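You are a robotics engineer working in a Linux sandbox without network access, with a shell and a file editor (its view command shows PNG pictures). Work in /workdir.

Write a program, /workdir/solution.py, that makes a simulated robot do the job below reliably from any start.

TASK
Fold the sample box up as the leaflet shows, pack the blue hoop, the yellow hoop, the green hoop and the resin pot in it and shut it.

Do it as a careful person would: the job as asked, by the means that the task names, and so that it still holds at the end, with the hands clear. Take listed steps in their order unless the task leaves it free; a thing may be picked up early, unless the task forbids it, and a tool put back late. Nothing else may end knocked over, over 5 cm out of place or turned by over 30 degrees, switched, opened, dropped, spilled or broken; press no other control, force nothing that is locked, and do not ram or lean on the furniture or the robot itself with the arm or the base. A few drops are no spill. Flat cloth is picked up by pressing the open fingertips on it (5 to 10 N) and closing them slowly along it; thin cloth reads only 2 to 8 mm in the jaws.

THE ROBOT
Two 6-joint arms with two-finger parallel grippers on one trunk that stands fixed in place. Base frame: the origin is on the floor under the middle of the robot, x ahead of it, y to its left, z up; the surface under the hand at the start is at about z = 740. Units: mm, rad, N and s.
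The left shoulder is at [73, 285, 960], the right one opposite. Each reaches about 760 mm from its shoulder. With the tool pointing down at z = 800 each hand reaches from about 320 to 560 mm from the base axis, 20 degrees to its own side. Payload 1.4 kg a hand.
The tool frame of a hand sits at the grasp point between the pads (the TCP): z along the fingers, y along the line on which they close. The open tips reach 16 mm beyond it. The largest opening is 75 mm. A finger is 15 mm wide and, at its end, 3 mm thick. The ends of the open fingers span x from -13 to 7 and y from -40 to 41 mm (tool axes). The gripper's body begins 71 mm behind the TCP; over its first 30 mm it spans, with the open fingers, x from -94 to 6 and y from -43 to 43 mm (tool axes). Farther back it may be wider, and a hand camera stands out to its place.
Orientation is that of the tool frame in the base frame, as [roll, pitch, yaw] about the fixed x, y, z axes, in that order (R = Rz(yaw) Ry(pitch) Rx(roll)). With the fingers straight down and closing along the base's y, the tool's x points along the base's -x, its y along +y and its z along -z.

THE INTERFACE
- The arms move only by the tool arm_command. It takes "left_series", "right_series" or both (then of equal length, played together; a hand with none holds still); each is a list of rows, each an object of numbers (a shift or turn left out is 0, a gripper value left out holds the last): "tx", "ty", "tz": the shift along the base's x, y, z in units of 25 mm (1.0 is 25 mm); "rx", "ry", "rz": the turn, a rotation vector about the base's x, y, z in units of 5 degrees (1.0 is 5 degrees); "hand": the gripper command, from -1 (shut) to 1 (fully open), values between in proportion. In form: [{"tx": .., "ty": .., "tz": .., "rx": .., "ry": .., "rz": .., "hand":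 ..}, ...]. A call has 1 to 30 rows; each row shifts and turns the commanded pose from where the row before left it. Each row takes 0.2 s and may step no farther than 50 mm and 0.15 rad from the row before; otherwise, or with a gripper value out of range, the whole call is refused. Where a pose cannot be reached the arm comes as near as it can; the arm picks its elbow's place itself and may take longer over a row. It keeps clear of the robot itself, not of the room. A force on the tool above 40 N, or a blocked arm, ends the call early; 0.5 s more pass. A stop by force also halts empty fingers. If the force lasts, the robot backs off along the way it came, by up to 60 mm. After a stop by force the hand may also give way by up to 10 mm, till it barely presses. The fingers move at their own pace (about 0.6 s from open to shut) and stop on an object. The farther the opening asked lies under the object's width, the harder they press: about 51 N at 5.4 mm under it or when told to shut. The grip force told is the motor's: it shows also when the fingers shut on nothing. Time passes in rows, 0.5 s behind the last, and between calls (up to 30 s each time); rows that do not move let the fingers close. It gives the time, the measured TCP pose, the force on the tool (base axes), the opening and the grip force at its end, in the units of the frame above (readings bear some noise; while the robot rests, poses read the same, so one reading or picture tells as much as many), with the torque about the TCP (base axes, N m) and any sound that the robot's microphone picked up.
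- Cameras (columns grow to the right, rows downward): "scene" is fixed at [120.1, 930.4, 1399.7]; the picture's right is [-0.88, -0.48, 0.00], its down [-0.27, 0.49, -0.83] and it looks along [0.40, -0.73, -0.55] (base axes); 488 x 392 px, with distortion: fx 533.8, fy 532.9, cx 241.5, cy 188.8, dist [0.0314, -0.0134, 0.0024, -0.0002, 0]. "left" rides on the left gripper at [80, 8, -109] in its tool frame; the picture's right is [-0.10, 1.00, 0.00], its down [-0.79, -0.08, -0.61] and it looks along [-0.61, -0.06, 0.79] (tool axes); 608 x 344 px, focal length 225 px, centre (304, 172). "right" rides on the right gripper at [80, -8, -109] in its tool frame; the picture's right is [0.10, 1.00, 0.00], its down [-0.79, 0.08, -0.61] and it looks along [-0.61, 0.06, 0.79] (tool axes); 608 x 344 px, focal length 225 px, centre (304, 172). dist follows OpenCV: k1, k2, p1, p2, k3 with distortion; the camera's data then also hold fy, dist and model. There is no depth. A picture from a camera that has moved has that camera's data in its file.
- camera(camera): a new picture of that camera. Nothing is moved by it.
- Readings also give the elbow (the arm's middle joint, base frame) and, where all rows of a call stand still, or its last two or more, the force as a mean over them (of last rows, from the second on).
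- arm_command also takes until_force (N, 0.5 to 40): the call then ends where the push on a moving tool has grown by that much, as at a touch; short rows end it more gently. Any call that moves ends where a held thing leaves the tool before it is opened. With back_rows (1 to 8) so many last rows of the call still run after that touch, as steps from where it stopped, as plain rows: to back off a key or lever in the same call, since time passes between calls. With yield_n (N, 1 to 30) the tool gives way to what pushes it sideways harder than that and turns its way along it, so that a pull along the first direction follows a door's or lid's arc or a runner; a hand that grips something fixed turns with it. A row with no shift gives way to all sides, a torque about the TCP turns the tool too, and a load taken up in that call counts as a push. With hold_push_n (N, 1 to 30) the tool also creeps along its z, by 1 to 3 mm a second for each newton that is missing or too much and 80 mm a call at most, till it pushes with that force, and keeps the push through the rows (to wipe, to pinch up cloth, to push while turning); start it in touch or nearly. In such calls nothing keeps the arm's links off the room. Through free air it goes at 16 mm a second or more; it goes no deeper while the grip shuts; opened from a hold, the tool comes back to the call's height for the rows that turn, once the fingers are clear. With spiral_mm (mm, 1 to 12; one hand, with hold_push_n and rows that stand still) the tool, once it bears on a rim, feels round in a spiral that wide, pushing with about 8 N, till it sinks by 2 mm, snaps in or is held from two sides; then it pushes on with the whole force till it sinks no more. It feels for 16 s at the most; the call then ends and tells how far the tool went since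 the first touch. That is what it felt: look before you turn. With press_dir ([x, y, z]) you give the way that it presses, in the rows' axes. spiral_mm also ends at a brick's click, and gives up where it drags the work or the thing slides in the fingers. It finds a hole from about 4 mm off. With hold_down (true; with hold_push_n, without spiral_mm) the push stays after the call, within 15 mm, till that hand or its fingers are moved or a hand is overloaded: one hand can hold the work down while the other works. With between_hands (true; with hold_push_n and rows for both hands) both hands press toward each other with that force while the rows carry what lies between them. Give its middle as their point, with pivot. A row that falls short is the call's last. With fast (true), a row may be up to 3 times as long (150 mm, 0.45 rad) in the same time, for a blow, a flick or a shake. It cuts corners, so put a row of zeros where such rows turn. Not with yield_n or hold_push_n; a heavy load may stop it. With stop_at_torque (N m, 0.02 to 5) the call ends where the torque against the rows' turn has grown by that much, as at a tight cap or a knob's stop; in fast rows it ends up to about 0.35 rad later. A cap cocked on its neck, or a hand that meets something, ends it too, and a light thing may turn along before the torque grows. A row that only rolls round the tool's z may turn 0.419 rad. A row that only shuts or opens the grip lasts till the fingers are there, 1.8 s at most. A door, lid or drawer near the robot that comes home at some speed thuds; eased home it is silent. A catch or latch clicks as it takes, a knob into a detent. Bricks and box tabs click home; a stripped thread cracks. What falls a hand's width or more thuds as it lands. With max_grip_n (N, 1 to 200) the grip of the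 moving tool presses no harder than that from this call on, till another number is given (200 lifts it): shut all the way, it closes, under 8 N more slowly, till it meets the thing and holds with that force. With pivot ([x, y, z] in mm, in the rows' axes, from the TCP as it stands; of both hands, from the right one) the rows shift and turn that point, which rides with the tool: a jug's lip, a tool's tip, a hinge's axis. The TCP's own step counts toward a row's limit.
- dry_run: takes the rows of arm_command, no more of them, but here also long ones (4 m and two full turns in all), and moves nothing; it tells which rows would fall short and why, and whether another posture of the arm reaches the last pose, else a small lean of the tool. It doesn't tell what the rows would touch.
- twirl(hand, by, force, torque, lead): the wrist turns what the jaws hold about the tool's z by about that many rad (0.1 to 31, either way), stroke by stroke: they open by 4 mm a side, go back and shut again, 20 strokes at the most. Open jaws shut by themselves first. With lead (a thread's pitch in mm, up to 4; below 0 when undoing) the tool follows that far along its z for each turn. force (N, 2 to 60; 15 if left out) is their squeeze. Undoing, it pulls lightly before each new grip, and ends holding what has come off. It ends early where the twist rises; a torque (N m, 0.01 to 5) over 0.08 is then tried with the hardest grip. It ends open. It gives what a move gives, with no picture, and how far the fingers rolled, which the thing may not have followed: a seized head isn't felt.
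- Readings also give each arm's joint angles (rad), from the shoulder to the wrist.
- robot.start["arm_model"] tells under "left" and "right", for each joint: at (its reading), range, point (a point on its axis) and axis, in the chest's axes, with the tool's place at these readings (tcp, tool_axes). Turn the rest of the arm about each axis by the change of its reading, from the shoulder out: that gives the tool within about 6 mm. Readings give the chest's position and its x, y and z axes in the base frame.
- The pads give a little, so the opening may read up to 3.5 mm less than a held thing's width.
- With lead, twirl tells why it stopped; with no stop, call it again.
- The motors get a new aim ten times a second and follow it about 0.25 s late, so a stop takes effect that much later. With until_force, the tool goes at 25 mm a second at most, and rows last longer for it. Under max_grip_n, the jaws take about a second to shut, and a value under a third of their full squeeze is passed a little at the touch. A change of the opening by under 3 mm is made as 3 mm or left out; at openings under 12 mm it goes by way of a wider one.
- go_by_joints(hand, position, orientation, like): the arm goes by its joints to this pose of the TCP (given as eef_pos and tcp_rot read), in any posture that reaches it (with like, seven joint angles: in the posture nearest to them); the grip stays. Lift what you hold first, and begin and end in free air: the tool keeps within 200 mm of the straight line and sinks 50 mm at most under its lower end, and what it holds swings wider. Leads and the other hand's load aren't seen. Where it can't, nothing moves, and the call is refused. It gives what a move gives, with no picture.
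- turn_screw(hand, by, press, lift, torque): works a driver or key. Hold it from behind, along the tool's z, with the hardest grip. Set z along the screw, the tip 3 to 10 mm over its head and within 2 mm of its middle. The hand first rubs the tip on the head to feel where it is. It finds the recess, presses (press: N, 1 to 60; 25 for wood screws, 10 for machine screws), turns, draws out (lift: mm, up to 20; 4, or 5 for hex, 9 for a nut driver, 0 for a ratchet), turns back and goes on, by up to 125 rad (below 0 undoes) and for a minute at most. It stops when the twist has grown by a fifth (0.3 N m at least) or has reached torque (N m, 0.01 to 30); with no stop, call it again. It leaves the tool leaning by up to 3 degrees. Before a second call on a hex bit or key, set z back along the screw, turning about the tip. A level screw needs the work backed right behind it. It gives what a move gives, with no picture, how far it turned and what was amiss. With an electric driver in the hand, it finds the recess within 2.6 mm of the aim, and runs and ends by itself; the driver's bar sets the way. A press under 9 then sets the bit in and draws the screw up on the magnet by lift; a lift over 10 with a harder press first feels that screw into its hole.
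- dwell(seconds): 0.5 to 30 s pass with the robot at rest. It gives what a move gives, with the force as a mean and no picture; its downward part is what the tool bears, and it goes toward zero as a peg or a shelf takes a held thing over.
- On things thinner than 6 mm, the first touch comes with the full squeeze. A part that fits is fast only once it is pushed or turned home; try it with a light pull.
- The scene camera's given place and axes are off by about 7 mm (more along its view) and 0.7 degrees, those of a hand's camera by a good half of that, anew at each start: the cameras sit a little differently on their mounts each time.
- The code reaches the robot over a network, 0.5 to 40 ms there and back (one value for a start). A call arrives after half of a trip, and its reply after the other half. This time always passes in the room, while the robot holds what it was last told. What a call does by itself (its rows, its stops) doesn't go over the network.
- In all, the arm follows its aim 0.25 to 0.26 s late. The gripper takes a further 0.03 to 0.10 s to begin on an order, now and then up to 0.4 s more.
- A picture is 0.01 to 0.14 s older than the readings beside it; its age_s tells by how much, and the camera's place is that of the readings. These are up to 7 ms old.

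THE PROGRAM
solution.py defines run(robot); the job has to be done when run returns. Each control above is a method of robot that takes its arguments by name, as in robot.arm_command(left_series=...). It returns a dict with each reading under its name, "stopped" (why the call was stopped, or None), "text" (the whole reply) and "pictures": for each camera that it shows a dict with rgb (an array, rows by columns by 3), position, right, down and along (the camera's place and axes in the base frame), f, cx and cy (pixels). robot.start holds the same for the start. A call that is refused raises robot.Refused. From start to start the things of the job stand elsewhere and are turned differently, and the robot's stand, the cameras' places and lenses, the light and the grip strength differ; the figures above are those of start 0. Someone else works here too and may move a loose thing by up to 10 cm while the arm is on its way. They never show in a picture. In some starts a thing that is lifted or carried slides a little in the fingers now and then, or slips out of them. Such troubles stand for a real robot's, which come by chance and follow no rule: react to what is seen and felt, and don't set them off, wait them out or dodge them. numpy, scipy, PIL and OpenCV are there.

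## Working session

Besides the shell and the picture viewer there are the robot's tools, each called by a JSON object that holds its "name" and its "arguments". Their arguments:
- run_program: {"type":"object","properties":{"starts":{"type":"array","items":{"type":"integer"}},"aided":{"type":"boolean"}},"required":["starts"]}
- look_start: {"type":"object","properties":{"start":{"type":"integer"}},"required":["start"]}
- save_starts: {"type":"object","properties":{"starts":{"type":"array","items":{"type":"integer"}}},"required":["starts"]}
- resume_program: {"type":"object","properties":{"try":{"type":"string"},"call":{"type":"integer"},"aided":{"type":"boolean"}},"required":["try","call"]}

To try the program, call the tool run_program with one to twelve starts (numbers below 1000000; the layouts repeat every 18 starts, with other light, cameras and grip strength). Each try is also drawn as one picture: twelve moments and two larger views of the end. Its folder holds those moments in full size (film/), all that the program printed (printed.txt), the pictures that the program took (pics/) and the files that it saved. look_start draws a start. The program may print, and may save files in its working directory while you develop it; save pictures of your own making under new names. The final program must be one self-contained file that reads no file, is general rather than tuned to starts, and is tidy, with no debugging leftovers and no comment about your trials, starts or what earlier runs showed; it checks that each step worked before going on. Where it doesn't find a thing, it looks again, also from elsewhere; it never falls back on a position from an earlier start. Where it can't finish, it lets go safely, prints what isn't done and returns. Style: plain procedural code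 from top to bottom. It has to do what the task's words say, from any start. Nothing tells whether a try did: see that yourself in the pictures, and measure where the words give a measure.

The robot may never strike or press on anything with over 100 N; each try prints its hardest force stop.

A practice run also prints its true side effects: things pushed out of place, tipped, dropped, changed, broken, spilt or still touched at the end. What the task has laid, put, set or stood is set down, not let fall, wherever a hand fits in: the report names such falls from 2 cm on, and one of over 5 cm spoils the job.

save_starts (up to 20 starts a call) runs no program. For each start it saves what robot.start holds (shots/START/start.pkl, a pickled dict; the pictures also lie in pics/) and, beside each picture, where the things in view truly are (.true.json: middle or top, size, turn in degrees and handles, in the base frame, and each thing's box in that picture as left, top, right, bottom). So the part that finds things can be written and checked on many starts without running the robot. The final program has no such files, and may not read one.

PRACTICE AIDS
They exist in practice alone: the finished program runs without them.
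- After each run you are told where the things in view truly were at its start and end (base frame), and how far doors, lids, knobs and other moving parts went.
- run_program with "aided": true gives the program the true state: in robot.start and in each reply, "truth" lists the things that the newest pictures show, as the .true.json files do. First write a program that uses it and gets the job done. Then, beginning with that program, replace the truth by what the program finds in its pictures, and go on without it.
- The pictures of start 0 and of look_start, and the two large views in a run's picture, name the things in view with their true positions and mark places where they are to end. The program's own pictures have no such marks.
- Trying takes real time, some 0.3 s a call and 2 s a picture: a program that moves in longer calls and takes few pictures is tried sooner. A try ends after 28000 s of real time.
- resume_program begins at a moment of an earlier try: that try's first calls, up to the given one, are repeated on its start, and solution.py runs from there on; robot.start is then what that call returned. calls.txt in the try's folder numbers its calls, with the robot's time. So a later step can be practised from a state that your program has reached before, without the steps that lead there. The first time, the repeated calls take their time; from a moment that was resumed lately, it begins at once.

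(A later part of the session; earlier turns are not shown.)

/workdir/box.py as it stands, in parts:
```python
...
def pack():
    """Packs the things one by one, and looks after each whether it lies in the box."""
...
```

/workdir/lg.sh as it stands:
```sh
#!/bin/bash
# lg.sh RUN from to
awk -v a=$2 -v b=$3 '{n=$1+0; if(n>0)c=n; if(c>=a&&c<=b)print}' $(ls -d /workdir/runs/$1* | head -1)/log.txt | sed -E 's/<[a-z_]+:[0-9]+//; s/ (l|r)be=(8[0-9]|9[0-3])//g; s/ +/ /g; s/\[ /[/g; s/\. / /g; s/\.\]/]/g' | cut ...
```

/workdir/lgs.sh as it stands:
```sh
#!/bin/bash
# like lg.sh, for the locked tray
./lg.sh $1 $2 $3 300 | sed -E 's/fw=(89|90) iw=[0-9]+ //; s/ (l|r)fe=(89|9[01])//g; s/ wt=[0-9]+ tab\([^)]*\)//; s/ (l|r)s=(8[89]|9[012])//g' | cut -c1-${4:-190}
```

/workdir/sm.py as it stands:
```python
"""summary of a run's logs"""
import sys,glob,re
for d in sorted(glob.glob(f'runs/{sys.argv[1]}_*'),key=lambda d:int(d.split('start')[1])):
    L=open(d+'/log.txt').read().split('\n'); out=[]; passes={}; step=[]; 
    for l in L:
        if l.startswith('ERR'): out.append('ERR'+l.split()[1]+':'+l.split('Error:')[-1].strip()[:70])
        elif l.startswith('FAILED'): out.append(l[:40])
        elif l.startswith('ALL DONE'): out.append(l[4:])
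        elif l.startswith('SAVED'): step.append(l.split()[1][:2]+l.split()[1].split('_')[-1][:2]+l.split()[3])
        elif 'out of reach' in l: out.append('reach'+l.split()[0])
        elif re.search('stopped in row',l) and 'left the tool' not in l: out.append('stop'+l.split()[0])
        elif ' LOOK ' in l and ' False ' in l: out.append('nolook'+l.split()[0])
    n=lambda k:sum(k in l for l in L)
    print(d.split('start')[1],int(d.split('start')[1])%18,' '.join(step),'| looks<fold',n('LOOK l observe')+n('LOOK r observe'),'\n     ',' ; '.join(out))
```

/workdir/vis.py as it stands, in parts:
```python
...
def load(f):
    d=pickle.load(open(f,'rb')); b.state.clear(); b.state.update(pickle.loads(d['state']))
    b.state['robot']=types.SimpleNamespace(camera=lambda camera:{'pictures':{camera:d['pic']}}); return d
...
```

```bash
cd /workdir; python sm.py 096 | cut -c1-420
```

```text
0 0 fibl40 fibo44 rasi128 brre137 seup168 foea266 | looks<fold 30 
      ERR573:the front wall does not lock ; ERR824:the front wall does not lock ; reach838 ; reach839 ; reach840 ; reach841 ; reach842 ; reach854 ; stop855 ; ERR856:the arm was held up (stopped in row 1 (left hand): the force on the to ; FAILED roll_front_wall the arm was held 
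1 1 fibl42 fibo46 rasi144 brre152 seup183 foea280 rowa405 brre414 sqea414 rafl601 papa673 shli715 | looks<fold 50 
      stop545 ; ERR545:the arm was held up (stopped in row 6 (left hand): the force on the to ; DONE bw=87 fw=90 iw=99 lbe=90 lfe=90 lw=94 ls=89 l=92 lf=87 rbe=89 rfe=90 rw=90 rs=89 wt=80
2 2 fibl40 fibo44 | looks<fold 35 
      ERR165:the right side does not stay up ; ERR223:the right side does not stay up ; ERR281:the right side does not stay up ; FAILED raise_sides the right side does n
3 3 fibl41 fibo45 rasi143 brre151 seup182 foea279 rowa426 brre443 sqea443 rafl606 papa678 | looks<fold 66 
      nolook720 ; nolook723 ; nolook725 ; nolook727 ; nolook729 ; ERR729:the box was lost from sight ; nolook732 ; nolook734 ; nolook739 ; nolook741 ; nolook743 ; nolook745 ; ERR745:the box was lost from sight ; nolook748 ; nolook750 ; nolook752 ; nolook754 ; FAILED shut_lid the box was lost from si
4 4 fibl39 fibo43 rasi161 brre169 seup200 foea297 rowa388 brre398 sqea398 rafl595 papa667 shli709 | looks<fold 50 
      DONE bw=87 fw=89 iw=96 lbe=89 lfe=90 lw=95 ls=89 l=94 lf=86 rbe=89 rfe=90 rw=93 rs=90 wt=83
7 7 fibl41 fibo45 rasi143 brre151 seup182 foea279 rowa406 brre423 sqea423 rafl645 papa719 | looks<fold 75 
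      nolook743 ; nolook747 ; stop750 ; ERR750:the arm was held up (stopped in row 21 (left hand): the force on the t ; nolook780 ; stop785 ; ERR785:the arm was held up (stopped in row 24 (left hand): the force on the t ; nolook816 ; nolook860 ; nolook886 ; stop891 ; ERR891:the arm was held up (stopped in row 24 (left hand): the force on the t ; FAILED shut_lid the arm was held up (sto
8 8 fibl41 fibo45 rasi156 brre164 seup195 | looks<fold 17 
      reach246 ; reach247 ; reach248 ; ERR248:the arm was held up (out of reach) ; reach255 ; reach256 ; reach257 ; ERR257:the arm was held up (out of reach) ; reach264 ; reach265 ; reach266 ; ERR266:the arm was held up (out of reach) ; FAILED fold_ears the arm was held up (ou
9 9 fibl41 fibo45 rasi130 brre138 seup182 foea280 rowa382 brre399 sqea399 rafl562 papa634 shli676 | looks<fold 49 
      DONE bw=88 fw=90 iw=98 lbe=90 lfe=90 lw=94 ls=90 l=94 lf=86 rbe=89 rfe=90 rw=92 rs=90 wt=81
10 10 fibl41 fibo45 rasi143 brre151 seup182 foea279 rowa405 brre422 sqea422 rafl622 papa694 shli736 | looks<fold 51 
      DONE bw=88 fw=89 iw=97 lbe=89 lfe=90 lw=93 ls=90 l=95 lf=85 rbe=89 rfe=90 rw=91 rs=90 wt=82
11 11 fibl41 fibo45 rasi169 brre177 seup208 foea305 rowa400 brre410 sqea410 rafl574 papa647 | looks<fold 63 
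      reach397 ; nolook689 ; nolook692 ; nolook694 ; nolook696 ; nolook698 ; ERR698:the box was lost from sight ; nolook701 ; nolook703 ; nolook708 ; nolook710 ; nolook712 ; nolook714 ; ERR714:the box was lost from sight ; nolook717 ; nolook719 ; nolook721 ; nolook723 ; FAILED shut_lid the box was lost from si
13 13 fibl39 fibo43 rasi141 brre157 seup188 foea285 | looks<fold 39 
      stop353 ; ERR354:the arm was held up (stopped in row 4 (left hand): the force on the to ; nolook539 ; reach561 ; reach562 ; reach563 ; reach564 ; reach565 ; reach566 ; reach567 ; reach568 ; reach659 ; reach660 ; reach661 ; reach662 ; reach663 ; reach664 ; reach665 ; ERR736:the front wall does not lock ; reach750 ; reach751 ; reach752 ; reach753 ; reach754 ; reach755 ; reach756 ; reach757 ; reach824 ; reach825 ;
14 14 fibl41 fibo45 rasi130 brre138 seup169 foea267 rowa370 brre387 sqea387 rafl599 papa676 shli718 | looks<fold 51 
      DONE bw=87 fw=90 iw=97 lbe=89 lfe=90 lw=95 ls=89 l=93 lf=86 rbe=90 rfe=90 rw=95 rs=89 wt=82
```

```bash
cd /workdir && f(){ ./lgs.sh $1 $2 $3 260 | sed -E 's/ (l|r)w=[0-9]+//g; s/ wt=90\/[0-9]+ iw=90\/[0-9]+(\/[0-9]+)?//; s/ (l|r)be=[0-9]+//g' | grep -v "rise:\|CHOOSE" | cut -c1-150; echo; }; f 096_start3 679 712; f 096_start11 659 678; f 096_start7 724 752
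```

```text
679 1190s travel:358 L 8 [289.1 17.1 90 ] e [1.6 2.9 -2.9] F [-1 0 1] o30.2 g0 | lf=44 
680 1195s travel:358 R 20 [-10 -8 90] e [-4.4 -0.4 -0.4] F [1 -2 0] o0.0 g41 | lf=44 
681 1196s touch:382 R 6 [-10 -8 11.9] e [0.7 1.3 2.1] F [0 0 2] o0.0 g40 | lf=44 
682 1198s touch:383 R 5 [-10 -8 -2.1] e [3.1 0.4 9.7] F [-2 2 0] o0.0 g41 | lf=44 
683 1199s press:1156 R 4 [-10 -8 7.6] e [-2.6 1.8 -7.6] F [-2 3 12] o0.0 g42 | lf=44 
684 LOOK l observe:905 True 111 0.98 [371.6 34.8 91.8] err [-3.4 4.1 -0.1]
685 1201s lift_lid:1633 L 7 [257.5 0 14.7] e [1 1.1 1 ] F [-0 -0 1] o30.2 g0 r [-2 3 12] | lf=44 
686 1204s grip:220 L 1 [257.5 0 14.7] e [-0.4 -0.9 1.6] F [-1 2 2] o2.9 g8 r [-2 2 13] | lf=46 
687 1209s lift_lid:1635 L 24 [231.5 0 96.7] e [0.6 1.7 -1.8] F [1 2 1] o2.9 g9 r [-1 -0 12] | l=2 lf=52 
688 1211s lift_lid:1637 L 5 [243 17.1 142.2] e [-2 -3.1 2.1] F [-1 1 -1] o29.9 g0 r [-1 1 12] | bw=18 l=2 lf=52 
689 1212s travel:358 L 5 [283.4 -0 130 ] e [2.3 -5 -3.4] F [-1 1 0] o0.0 g46 r [-0 1 11] | bw=18 l=2 lf=52 
690 1214s get_behind_lid:1615 L 5 [263.4 -0 17.4] e [-3.2 4.4 1.9] F [1 -1 0] o0.0 g46 r [-1 1 12] | bw=18 lf=52 
691 1220s lift_lid:1639 L 30 [49.4 -0 145 ] e [0.5 0 0.2] F [-0 -1 1] o0.0 g46 r [-1 -0 12] | bw=90 l=9 lf=52 
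692 1224s lift_lid:1639 L 18 [238.1 -0 105.3] e [-0.8 -1 3 ] F [1 1 0] o0.0 g46 r [-0 0 12] | bw=90 lf=52 
693 1227s let_go:390 R 10 [-17.8 -10.1 90 ] e [-0.3 -2.5 -2.4] F [1 -0 -1] o0.0 g40 | bw=90 lf=52 
694 1228s travel:358 L 5 [297.3 62.4 190 ] e [-1.7 -2.9 -0.4] F [0 -1 0] o0.0 g46 | bw=90 lf=52 
695 1232s travel:358 R 15 [-52.8 -5.7 235.6] e [1.4 -1.5 1.2] F [-1 -0 -1] o74.5 g0 | bw=90 lf=52 
696 LOOK r observe:905 True 129 0.99 [375.2 30.9 92.6] err [1.2 0.2 -0.3] bw=32/90 l=7/0 lf=47/52
697 1236s travel:358 R 14 [-56 -0 90] e [0.9 2.1 -0.5] F [1 -0 1] o0.0 g42 | bw=90 lf=52 
698 1237s travel:358 L 5 [238.1 -0 145.3] e [2.3 0.1 0.1] F [-1 0 0] o0.0 g46 | bw=90 lf=52 
699 1238s get_behind_lid:1615 L 2 [218.1 -0 105.3] e [0.4 4.2 3.2] F [1 -0 -0] o0.0 g46 | bw=90 lf=52 
700 1239s travel:358 R 1 [-56 -0 90] e [-0.7 0.6 -2.1] F [1 -2 0] o0.0 g42 | bw=90 lf=52 
701 1240s touch:382 R 3 [-56 -0 57] e [-0.3 0.6 1.5] F [0 1 0] o0.0 g41 | bw=90 lf=52 
702 1242s touch:383 R 5 [-56 -0 43] e [0.4 0.8 2.9] F [-0 0 1] o0.0 g42 | bw=90 lf=52 
703 1243s press:1156 R 4 [-56 -0 43] e [0.6 1 -0.3] F [-2 2 16] o0.0 g42 | bw=90 lf=52 
704 1248s close_lid:1672 L 26 [6.4 0 95.8] e [14.8 0.2 -5.3] F [6 2 2] o0.0 g46 r [-2 -1 2] | bw=25 l=20 lf=52 
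705 1252s tuck_flap:1646 R 17 [-96.9 -0 125.5] e [0.1 -1 2.4] F [0 -1 -1] o28.7 g0 | bw=32 l=6 lf=52 
706 1254s tuck_flap:1649 L 2 [3.5 0 86.4] e [1.8 -5.4 -2.2] F [2 1 0] o0.0 g46 | bw=33 l=5 lf=52 
707 1255s tuck_flap:1650 R 4 [-56.9 -0 125.5] e [-0.6 -1.9 1.5] F [-1 2 0] o28.7 g0 | bw=33 l=5 lf=52 
708 1256s tuck_flap:1651 R 5 [-56.3 0 99.4] e [0.7 -0.1 0.3] F [-0 1 1] o28.7 g0 | bw=33 l=5 lf=52 
709 1258s tuck_flap:1653 L 7 [84.2 0 42 ] e [-1.5 0.5 -0.7] F [0 -1 1] o0.0 g46 r [0 -0 1] | bw=33 l=5 lf=52 
710 1260s tuck_flap:1654 L 4 [70.2 0 42 ] e [-1.6 -3.7 -1.4] F [0 2 1] o0.0 g46 r [-0 1 1] | bw=33 l=5 lf=52 
711 1261s tuck_flap:1657 L 5 [70.2 0 42 ] e [-4.9 -5.1 -0.4] F [0 -1 0] o0.0 g46 R 5 [-39.5 0 89.5] e [2.4 -2.3 0.2] F [-1 3 0] o28.7 g0 | bw=33 l=5 l
712 1262s tuck_flap:1657 L 4 [70.2 0 42 ] e [-5.9 -5.5 -0.3] F [-0 -1 -0] o0.0 g46 R 4 [-45.4 -0 61.8] e [0.5 0 1.8] F [0 1 1] o28.7 g0 | bw=32 l=5 lf

659 1192s get_behind_lid:1615 L 5 [263.4 0 17.4] e [-1.4 4.3 2 ] F [-0 -0 -0] o0.0 g44 r [1 -0 12] | lf=54 
660 1199s lift_lid:1639 L 30 [49.4 -0 145 ] e [0.4 -0.3 -2.3] F [-0 -2 -0] o0.0 g45 r [-1 -1 12] | bw=90 l=10 lf=54 
661 1203s lift_lid:1639 L 18 [238.1 -0 105.3] e [-0.9 0.7 -0.9] F [-1 0 1] o0.0 g44 r [-0 -1 11] | bw=90 lf=54 
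662 1206s let_go:390 R 10 [-20.5 -11.4 90 ] e [0.2 -2.6 -0.9] F [0 -1 -1] o0.0 g45 | bw=90 lf=54 
663 1207s travel:358 L 5 [353.7 74.3 190 ] e [-2.9 -3 -0.7] F [0 -0 1] o0.0 g45 | bw=37 lf=54 
664 1210s travel:358 R 10 [-53.3 -7.1 235.6] e [0.4 -0.1 0.4] F [-0 -0 -0] o75.0 g0 | bw=37 lf=54 
665 LOOK r observe:905 True 167 0.99 [361 -32.2 89.1] err [-4.9 -2.5 -0.6] bw=38/37 l=5/0
666 1213s travel:358 R 11 [-56 -0 90] e [-1 4.6 0.7] F [0 1 0] o0.0 g44 | bw=37 lf=54 
667 1215s travel:358 L 5 [238.1 0 145.3] e [3.5 0.6 -1.1] F [0 2 -0] o0.0 g44 | bw=37 lf=54 
668 1216s get_behind_lid:1615 L 2 [218.1 -0 105.3] e [-0.4 3.8 1.2] F [0 0 1] o0.0 g45 | bw=37 lf=54 
669 1216s travel:358 R 1 [-56 -0 90] e [0.5 -0.7 0.8] F [0 -0 0] o0.0 g45 | bw=37 lf=54 
670 1217s touch:382 R 3 [-56 -0 57] e [-0.7 0.7 -0.1] F [-1 1 1] o0.0 g45 | bw=37 lf=54 
671 1219s touch:383 R 5 [-56 -0 43] e [1.9 -1.3 1.9] F [-0 0 2] o0.0 g45 | bw=37 lf=54 
672 1220s press:1156 R 4 [-56 -0 43] e [1 -0.3 -0.9] F [0 -0 15] o0.0 g44 | bw=37 lf=54 
673 1226s close_lid:1672 L 26 [6.4 -0 95.8] e [13.7 1.8 -3 ] F [7 1 4] o0.0 g45 r [-3 -1 3] | bw=19 l=21 lf=54 
674 1230s tuck_flap:1646 R 16 [-96.9 -0 125.5] e [0.6 -1.8 0.2] F [-0 -1 -2] o28.9 g0 | bw=28 l=7 lf=54 
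675 1231s tuck_flap:1649 L 2 [3.5 -0 86.4] e [1.4 -4.6 -1.3] F [2 1 -0] o0.0 g44 | bw=28 l=6 lf=54 
676 1232s tuck_flap:1650 R 5 [-56.9 -0 125.5] e [0.4 -3.2 0.8] F [-1 1 -0] o28.9 g0 | bw=28 l=6 lf=54 
677 1234s tuck_flap:1651 R 5 [-56.3 0 99.4] e [0.2 -1 -1.5] F [-0 1 1] o28.9 g0 | bw=28 l=6 lf=54 
678 1236s tuck_flap:1653 L 7 [84.2 -0 42 ] e [-0 -0.5 -1 ] F [0 1 -0] o0.0 g45 r [0 1 1] | bw=28 l=6 lf=54 

724 1274s press:1156 R 4 [-10 8 3.5] e [-0.7 -0.3 -4.3] F [-2 1 14] o0.0 g42 | lf=52 
725 LOOK l observe:905 True 125 1.00 [363.4 23.8 91 ] err [-3.4 3 0.2]
726 1276s lift_lid:1633 L 7 [256 -0 16] e [0.5 1.2 -0.7] F [0 1 1] o30.0 g0 r [-1 2 16] | lf=52 
727 1278s grip:220 L 1 [256 -0 16] e [-1.2 -1.4 0.5] F [-1 2 2] o2.7 g12 r [-2 2 15] | lf=52 
728 1283s lift_lid:1635 L 24 [229.5 0 97.1] e [-1.1 1.8 0.5] F [0 1 -1] o2.7 g13 r [-1 0 13] | bw=10 l=22 lf=50 
729 1285s lift_lid:1637 L 4 [236.1 17.1 143.6] e [-1.1 -2.5 0.8] F [0 -0 -2] o29.6 g0 r [0 2 14] | bw=6 l=22 lf=50 
730 1287s travel:358 L 6 [283.4 -0 130 ] e [2.3 -3.9 -0.5] F [-1 2 -0] o0.0 g43 r [-2 2 15] | bw=6 l=22 lf=50 
731 1288s get_behind_lid:1615 L 5 [263.4 0 17.4] e [-2.3 1.5 2.3] F [0 -1 0] o0.0 g42 r [-1 1 15] | bw=6 l=22 lf=50 
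732 1295s lift_lid:1639 L 30 [49.4 -0 145 ] e [-0.2 -0.5 -0 ] F [-1 -2 1] o0.0 g42 r [-2 1 13] | bw=6 l=90 lf=66 
733 1299s lift_lid:1639 L 18 [238.1 -0 105.3] e [-0.3 1.2 1 ] F [-0 2 0] o0.0 g43 r [-1 2 15] | bw=4 l=90 lf=52 
734 1302s let_go:390 R 10 [-15 4.7 90 ] e [3.6 -3.5 0.7] F [-0 -1 -0] o0.0 g42 | bw=4 l=40 lf=52 
735 1303s travel:358 L 5 [307.3 57.9 190 ] e [-1.8 -0.7 0.1] F [-1 -1 1] o0.0 g42 | bw=4 l=40 lf=52 
736 1306s travel:358 R 12 [-52.8 -5.7 235.6] e [-1.9 -3 -1.1] F [-1 2 -0] o75.0 g0 | bw=4 l=40 lf=52 
737 LOOK r observe:905 True 136 0.96 [368 21.1 92.6] err [2.3 -1.6 0.7] bw=-1/4 l=6/40/88
738 1309s travel:358 L 7 [283.1 17.1 90 ] e [2.5 4.6 -1.3] F [-1 1 0] o30.0 g0 | bw=4 l=40 lf=52 
739 1312s travel:358 R 12 [5 8 90] e [-2.7 3.4 -1.4] F [-1 0 1] o0.0 g42 | bw=4 l=40 lf=52 
740 1313s touch:382 R 6 [5 8 12.1] e [-1.3 -0.6 -0.3] F [-1 0 1] o0.0 g42 | bw=4 l=40 lf=52 
741 1315s touch:383 R 5 [5 8 -1.9] e [0.7 -1.4 3.7] F [-1 1 1] o0.0 g42 | bw=4 l=40 lf=52 
742 1316s press:1156 R 4 [5 8 1.9] e [-1.1 -0.3 -4.3] F [-4 0 21] o0.0 g42 | bw=4 l=40 lf=52 
743 LOOK l observe:905 False 13 0.04 [368 21.1 92.6] err [1.3 -2.7 0.7] bw=-1/4 l=6/40/88
745 1321s travel:358 R 11 [-347.7 83.6 190 ] e [0.6 -2.7 -0.4] F [-1 -1 1] o0.0 g43 | bw=4 l=40 lf=52 
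746 1324s travel:358 L 14 [37.4 -17.1 185.7] e [0.9 -1.9 1.5] F [1 3 -1] o75.0 g0 | bw=6 l=40 lf=52 
747 LOOK l observe:909 False 109 0.56 [368 21.1 92.6] err [4.9 22.4 -0.3] bw=-1/6 l=6/40/88
748 1326s travel:358 L 5 [92.5 -5.5 255.6] e [-0.8 -0.2 0.2] F [-0 -2 1] o75.0 g0 | bw=6 l=40 lf=52 
749 LOOK l observe:909 True 142 0.67 [367.7 -4.5 92.6] err [4.6 -3.2 -0.2] l=13/40/88/94
750 1332s lift_lid:1633 L 21 [255.8 -0 16.1] e [5.9 8.3 7.7] F [3 1 3] o74.9 g0 | bw=4 l=12 lf=46 stopped in row 21 (left hand): the force on the tool
ERR 750 hand: way}, **options) File "solution.py", line 290, in drive raise RuntimeError(f'the arm was held up ({stop or "out of reach"})') RuntimeErr
751 1333s grip:220 L 1 [261.7 8.3 23.8] e [0.9 0.1 0.6] F [0 -1 -1] o75.0 g0 | bw=4 l=12 lf=46 
752 1334s draw_back:401 L 6 [279.1 18.7 81.6] e [0.8 0.4 2 ] F [0 -0 -1] o75.0 g0 | bw=4 l=23 lf=45 
```

```bash
cd /workdir && for s in 1 4 9 10 14; do echo == $s; ./lgs.sh 096_start$s 660 760 260 | sed -E 's/ (l|r)w=[0-9]+//g; s/ wt=90\/[0-9]+ iw=90\/[0-9]+(\/[0-9]+)?//; s/ (l|r)be=[0-9]+//g' | grep -A12 "LOOK r" | grep "LOOK r.*bw\|close_lid\|press:\|touch:383" | cut -c1-150; done; ls runs/096_start11/film | tr '\n' ' '
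```

```text
== 1
677 1214s touch:383 R 5 [-25 8 -0.7] e [3.5 -2.2 2.1] F [0 0 3] o0.0 g40 | lf=54 
678 1215s press:1156 R 4 [-25 8 -0.7] e [2.5 -0.6 -1.2] F [2 -1 15] o0.0 g38 | lf=54 
691 LOOK r observe:905 True 129 0.99 [353.7 19.5 91.2] err [-6.6 -1.8 -0.1] bw=38/37 l=5/0
697 1257s touch:383 R 5 [-56 -0 43] e [2.2 -0.3 1.4] F [0 -0 3] o0.0 g35 | bw=37 lf=55 
698 1258s press:1156 R 4 [-56 -0 43] e [1.8 0.1 -1.8] F [-1 0 14] o0.0 g35 | bw=37 lf=55 
699 1264s close_lid:1672 L 26 [6.4 0 95.8] e [-1.4 -1.2 2.5] F [1 2 3] o0.0 g39 r [0 0 14] | bw=90 l=54 lf=54 
== 4
671 1207s touch:383 R 5 [-10 8 -0.8] e [2.4 -1.8 3 ] F [0 1 2] o0.0 g36 | lf=54 
672 1208s press:1156 R 4 [-10 8 2.2] e [-0.2 1 -3.9] F [-3 4 17] o0.0 g37 | lf=54 
685 LOOK r observe:905 True 144 0.94 [357.1 -21.4 91.1] err [-6.9 0 0.4] bw=40/38 l=4/0
691 1250s touch:383 R 5 [-56 -0 43] e [0.8 -0.3 0.9] F [-0 -0 2] o0.0 g38 | bw=38 lf=54 
692 1251s press:1156 R 4 [-56 -0 43] e [1 0.7 -2.3] F [0 -1 16] o0.0 g39 | bw=38 lf=54 
693 1257s close_lid:1672 L 26 [6.4 -0 95.8] e [-1.7 -2.4 1.9] F [2 3 2] o0.0 g39 r [0 -1 15] | bw=90 l=54 lf=54 
== 9
== 10
698 1227s touch:383 R 5 [-10 -8 -2.4] e [3.3 0.6 4.4] F [-0 1 -0] o0.0 g39 | lf=55 
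699 1228s press:1156 R 4 [-10 -8 2] e [1.1 1.3 -3.5] F [-2 2 18] o0.0 g39 | lf=55 
712 LOOK r observe:905 True 139 1.00 [362 -18.5 90.8] err [-1.6 -0.4 0.7] bw=38/37 l=3/0
718 1269s touch:383 R 5 [-56 -0 43] e [1.7 -0.2 1.7] F [1 -0 2] o0.0 g41 | bw=37 lf=56 
719 1270s press:1156 R 4 [-56 -0 43] e [2.2 0.9 -1.6] F [-1 -1 16] o0.0 g41 | bw=37 lf=56 
720 1276s close_lid:1672 L 26 [6.4 -0 95.8] e [-2.6 -1.1 2.2] F [2 2 2] o0.0 g43 r [1 -1 15] | bw=90 l=54 lf=55 
== 14
680 1230s touch:383 R 5 [-10 8 -2.4] e [2.2 0.4 3.9] F [-1 0 3] o0.0 g39 | lf=54 
681 1232s press:1156 R 4 [-10 8 1.5] e [1 2.4 -3.5] F [-1 -1 18] o0.0 g39 | lf=54 
694 LOOK r observe:905 True 137 1.00 [349.1 -12 95.6] err [-4.2 -1.1 0.1] bw=38/37 l=3/0
700 1273s touch:383 R 5 [-56 0 43] e [1.1 0.1 1.7] F [-1 -0 3] o0.0 g46 | bw=37 lf=54 
701 1274s press:1156 R 4 [-56 0 43] e [0.2 1.8 -1.6] F [1 -2 16] o0.0 g46 | bw=37 lf=54 
702 1280s close_lid:1672 L 26 [6.4 -0 95.8] e [-2.3 -1.9 0.4] F [0 2 2] o0.0 g46 r [-0 -1 15] | bw=90 l=56 lf=54 
00_0s.png 01_42s.png 02_97s.png 03_138s.png 04_218s.png 05_301s.png 06_473s.png 07_653s.png 08_804s.png 09_941s.png 10_1162s.png 11_1306s.png 
```

```bash
cd /workdir && for s in 7 3 11 1 4 9 10 14; do echo -n "$s: "; grep -h "lift_lid:1635" runs/096_start$s/log.txt | head -1 | sed -E 's/<[a-z_]+:[0-9]+//; s/ +/ /g; s/fw=.. iw=.. //; s/(l|r)fe=.. //g; s/ wt=.*//' | cut -c22-200; done; python - <<'E'
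import pickle,numpy as np
for s in (7,3,11,1,4,9,10,14):
    st,n,G,t=pickle.load(open(f'runs/096_start{s}/pack.pkl','rb'))
    print(s,{k.split()[0]:v[:2].round().tolist() for k,v in st['things'].items()},[round(t[k]['now'],1) for k in ('left back ear','right back ear','left side','right side','lid flap')],round(st['angles']['lid flap']))
E
grep -h "turns from" -o runs/096_start7/printed.txt | head -1; cat vis.py | head -30
```

```text
7: 35 L 24 [229.5 0. 97.1] e [-1.1 1.8 0.5] F [ 0. 1. -1.] o2.7 g13 r [-1. 0. 13.] | bw=10 lbe=86 lw=92 ls=89 l=22 lf=50 rbe=78 rw=94 rs=89
3: 35 L 24 [231.5 0. 96.7] e [ 0.6 1.7 -1.8] F [1. 2. 1.] o2.9 g9 r [-1. -0. 12.] | lbe=86 lw=96 ls=90 l=2 lf=52 rbe=87 rw=91 rs=89
11: 35 L 24 [234.9 -0. 86.5] e [ 0.5 -0.5 -0.3] F [0. 1. 0.] o2.7 g11 r [-0. -1. 11.] | lbe=88 lw=92 ls=89 l=2 lf=58 rbe=87 rw=92 rs=90
1: 35 L 24 [229.1 0. 97.1] e [-0.1 -0.4 1.2] F [1. 0. 1.] o2.6 g13 r [-1. 0. 13.] | lbe=86 lw=95 ls=89 l=2 lf=58 rbe=88 rw=90 rs=89
4: 35 L 24 [235.6 0. 86.4] e [-0.7 -0.7 0.7] F [ 0. -0. 0.] o2.6 g10 r [-2. 1. 14.] | lbe=86 lw=95 ls=89 l=2 lf=55 rbe=88 rw=93 rs=90
9: 35 L 24 [237.7 0. 85.8] e [ 0.6 -2.9 -0.6] F [ 0. -0. -0.] o2.8 g11 r [-5. 2. 21.] | lbe=87 lw=95 ls=89 l=2 lf=49 rbe=88 rw=92 rs=90
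10: 35 L 24 [235.2 0. 86.5] e [ 0.7 -3.5 0.6] F [-1. 0. -1.] o2.9 g7 r [-2. 1. 17.] | lbe=88 lw=94 ls=90 l=3 lf=57 rbe=88 rw=91 rs=90
14: 35 L 24 [235.3 0. 86.5] e [ 0.1 -2. 0.5] F [ 0. -1. 1.] o2.8 g12 r [-2. -0. 16.] | lbe=88 lw=96 ls=89 l=3 lf=57 rbe=87 rw=96 rs=89
7 {'blue': [-9.0, 45.0], 'yellow': [-13.0, -53.0], 'green': [35.0, 31.0], 'resin': [34.0, -37.0]} [86.5, 78.0, 89.4, 89.4, 51.6] 54
3 {'blue': [-6.0, 44.0], 'yellow': [-8.0, -49.0], 'green': [34.0, 30.0], 'resin': [41.0, -41.0]} [86.2, 87.1, 89.5, 89.4, 44.0] 48
11 {'blue': [-10.0, 47.0], 'yellow': [-11.0, -48.0], 'green': [32.0, 30.0], 'resin': [28.0, -37.0]} [88.5, 87.1, 88.8, 90.0, 54.0] 56
1 {'blue': [-10.0, 44.0], 'yellow': [-11.0, -50.0], 'green': [38.0, 33.0], 'resin': [36.0, -39.0]} [86.0, 88.4, 89.0, 89.3, 54.5] 55
4 {'blue': [-8.0, 51.0], 'yellow': [-14.0, -47.0], 'green': [33.0, 32.0], 'resin': [33.0, -38.0]} [86.0, 87.6, 89.2, 90.2, 54.3] 54
9 {'blue': [-12.0, 53.0], 'yellow': [-12.0, -50.0], 'green': [36.0, 33.0], 'resin': [36.0, -36.0]} [86.8, 88.0, 89.3, 89.5, 43.3] 47
10 {'blue': [-10.0, 46.0], 'yellow': [-13.0, -52.0], 'green': [30.0, 27.0], 'resin': [29.0, -35.0]} [88.1, 87.5, 89.8, 89.6, 55.4] 55
14 {'blue': [-11.0, 52.0], 'yellow': [-11.0, -48.0], 'green': [28.0, 32.0], 'resin': [36.0, -37.0]} [87.9, 86.8, 89.3, 89.2, 54.3] 55
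"""vis.py RUN look... -> v/a.png overlay of the fitted outline"""
import sys,glob,pickle,types,cv2,numpy as np
import box as b
np.set_printoptions(precision=1,suppress=True,linewidth=200)
def load(f):
    d=pickle.load(open(f,'rb')); b.state.clear(); b.state.update(pickle.loads(d['state']))
    b.state['robot']=types.SimpleNamespace(camera=lambda camera:{'pictures':{camera:d['pic']}}); return d
def overlay(d,z=1.5):
    fits=[]; f0=b.fit_box
    def spy(*a): r=f0(*a); fits.append(r); return r
    b.fit_box=spy; b.state['doubtful']=list(d['names']); ok=b.look(d['hand']); b.fit_box=f0
    v=b.prepare(d['hand'],d['pic']); pose,ang,sup=fits[-1]
    im=cv2.resize((255*(d['pic']['rgb'][...,::-1]/255)**.75).astype('u1'),None,fx=z,fy=z,interpolation=cv2.INTER_CUBIC)
    P=b.outline(v,pose,ang)[0]
    for p in b.project(v,pose,P): cv2.circle(im,tuple(int(x) for x in np.clip((p+.5)*z-.5,-999,9999).round()),1,(0,0,255),-1)
    print(ok,np.array(sup),b.box_pose()-d['pose'],*[f"{n}={a:.0f}/{d['angles'].get(n,0):.0f}" for n,a in b.state['angles'].items() if abs(a)>1])
    return im[:int(290*z)][::-1,::-1]
if __name__=='__main__':
    run=sorted(glob.glob(f'runs/{sys.argv[1]}*'))[0]; ims=[overlay(load(f'{run}/look{int(n):03d}.pkl'),1.5 if len(sys.argv)<5 else 1) for n in sys.argv[2:]]
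    c=1 if len(ims)<3 else 2
    while len(ims)%c: ims.append(ims[0]*0)
    cv2.imwrite('v/a.png',np.vstack([np.hstack(ims[r:r+c]) for r in range(0,len(ims),c)]))
```

```bash
cd /workdir; ls; wc src/*.py box.py
```

```text
__pycache__
box.py
box_used.py
build.sh
cal0.pkl
cal14.pkl
dev.py
edge_chain.pkl
feas.py
fits.pkl
half.txt
hooks.py
kin.py
lg.sh
lgs.sh
lib.py
log.txt
m1.txt
m2.txt
mk.sh
mock.py
o1.py
o2.py
o3.py
o4.py
o5.py
o6.py
o7.py
o8.py
offline.py
old
pics
prim.py
prim2.py
runs
sheet.py
shots
show.py
sm.py
snap.py
sol_keep.py
solution.py
src
start0
t1.py
t10.py
t11.py
t12.py
t13.py
t2.py
t3.py
t4.py
t5.py
t6.py
t7.py
t8.py
t9.py
t_a.py
t_b.py
t_j.py
v
vis.py
   508   3015  22195 src/p1.py
   425   2880  22342 src/p2.py
   122    870   5966 src/p3.py
   265   1756  12580 src/p4.py
    94    651   4394 src/p5.py
   145    962   7402 src/p6.py
   132    938   6702 src/p7.py
    44    166   1690 src/p9.py
  1735  11238  83271 box.py
  3470  22476 166542 total
```

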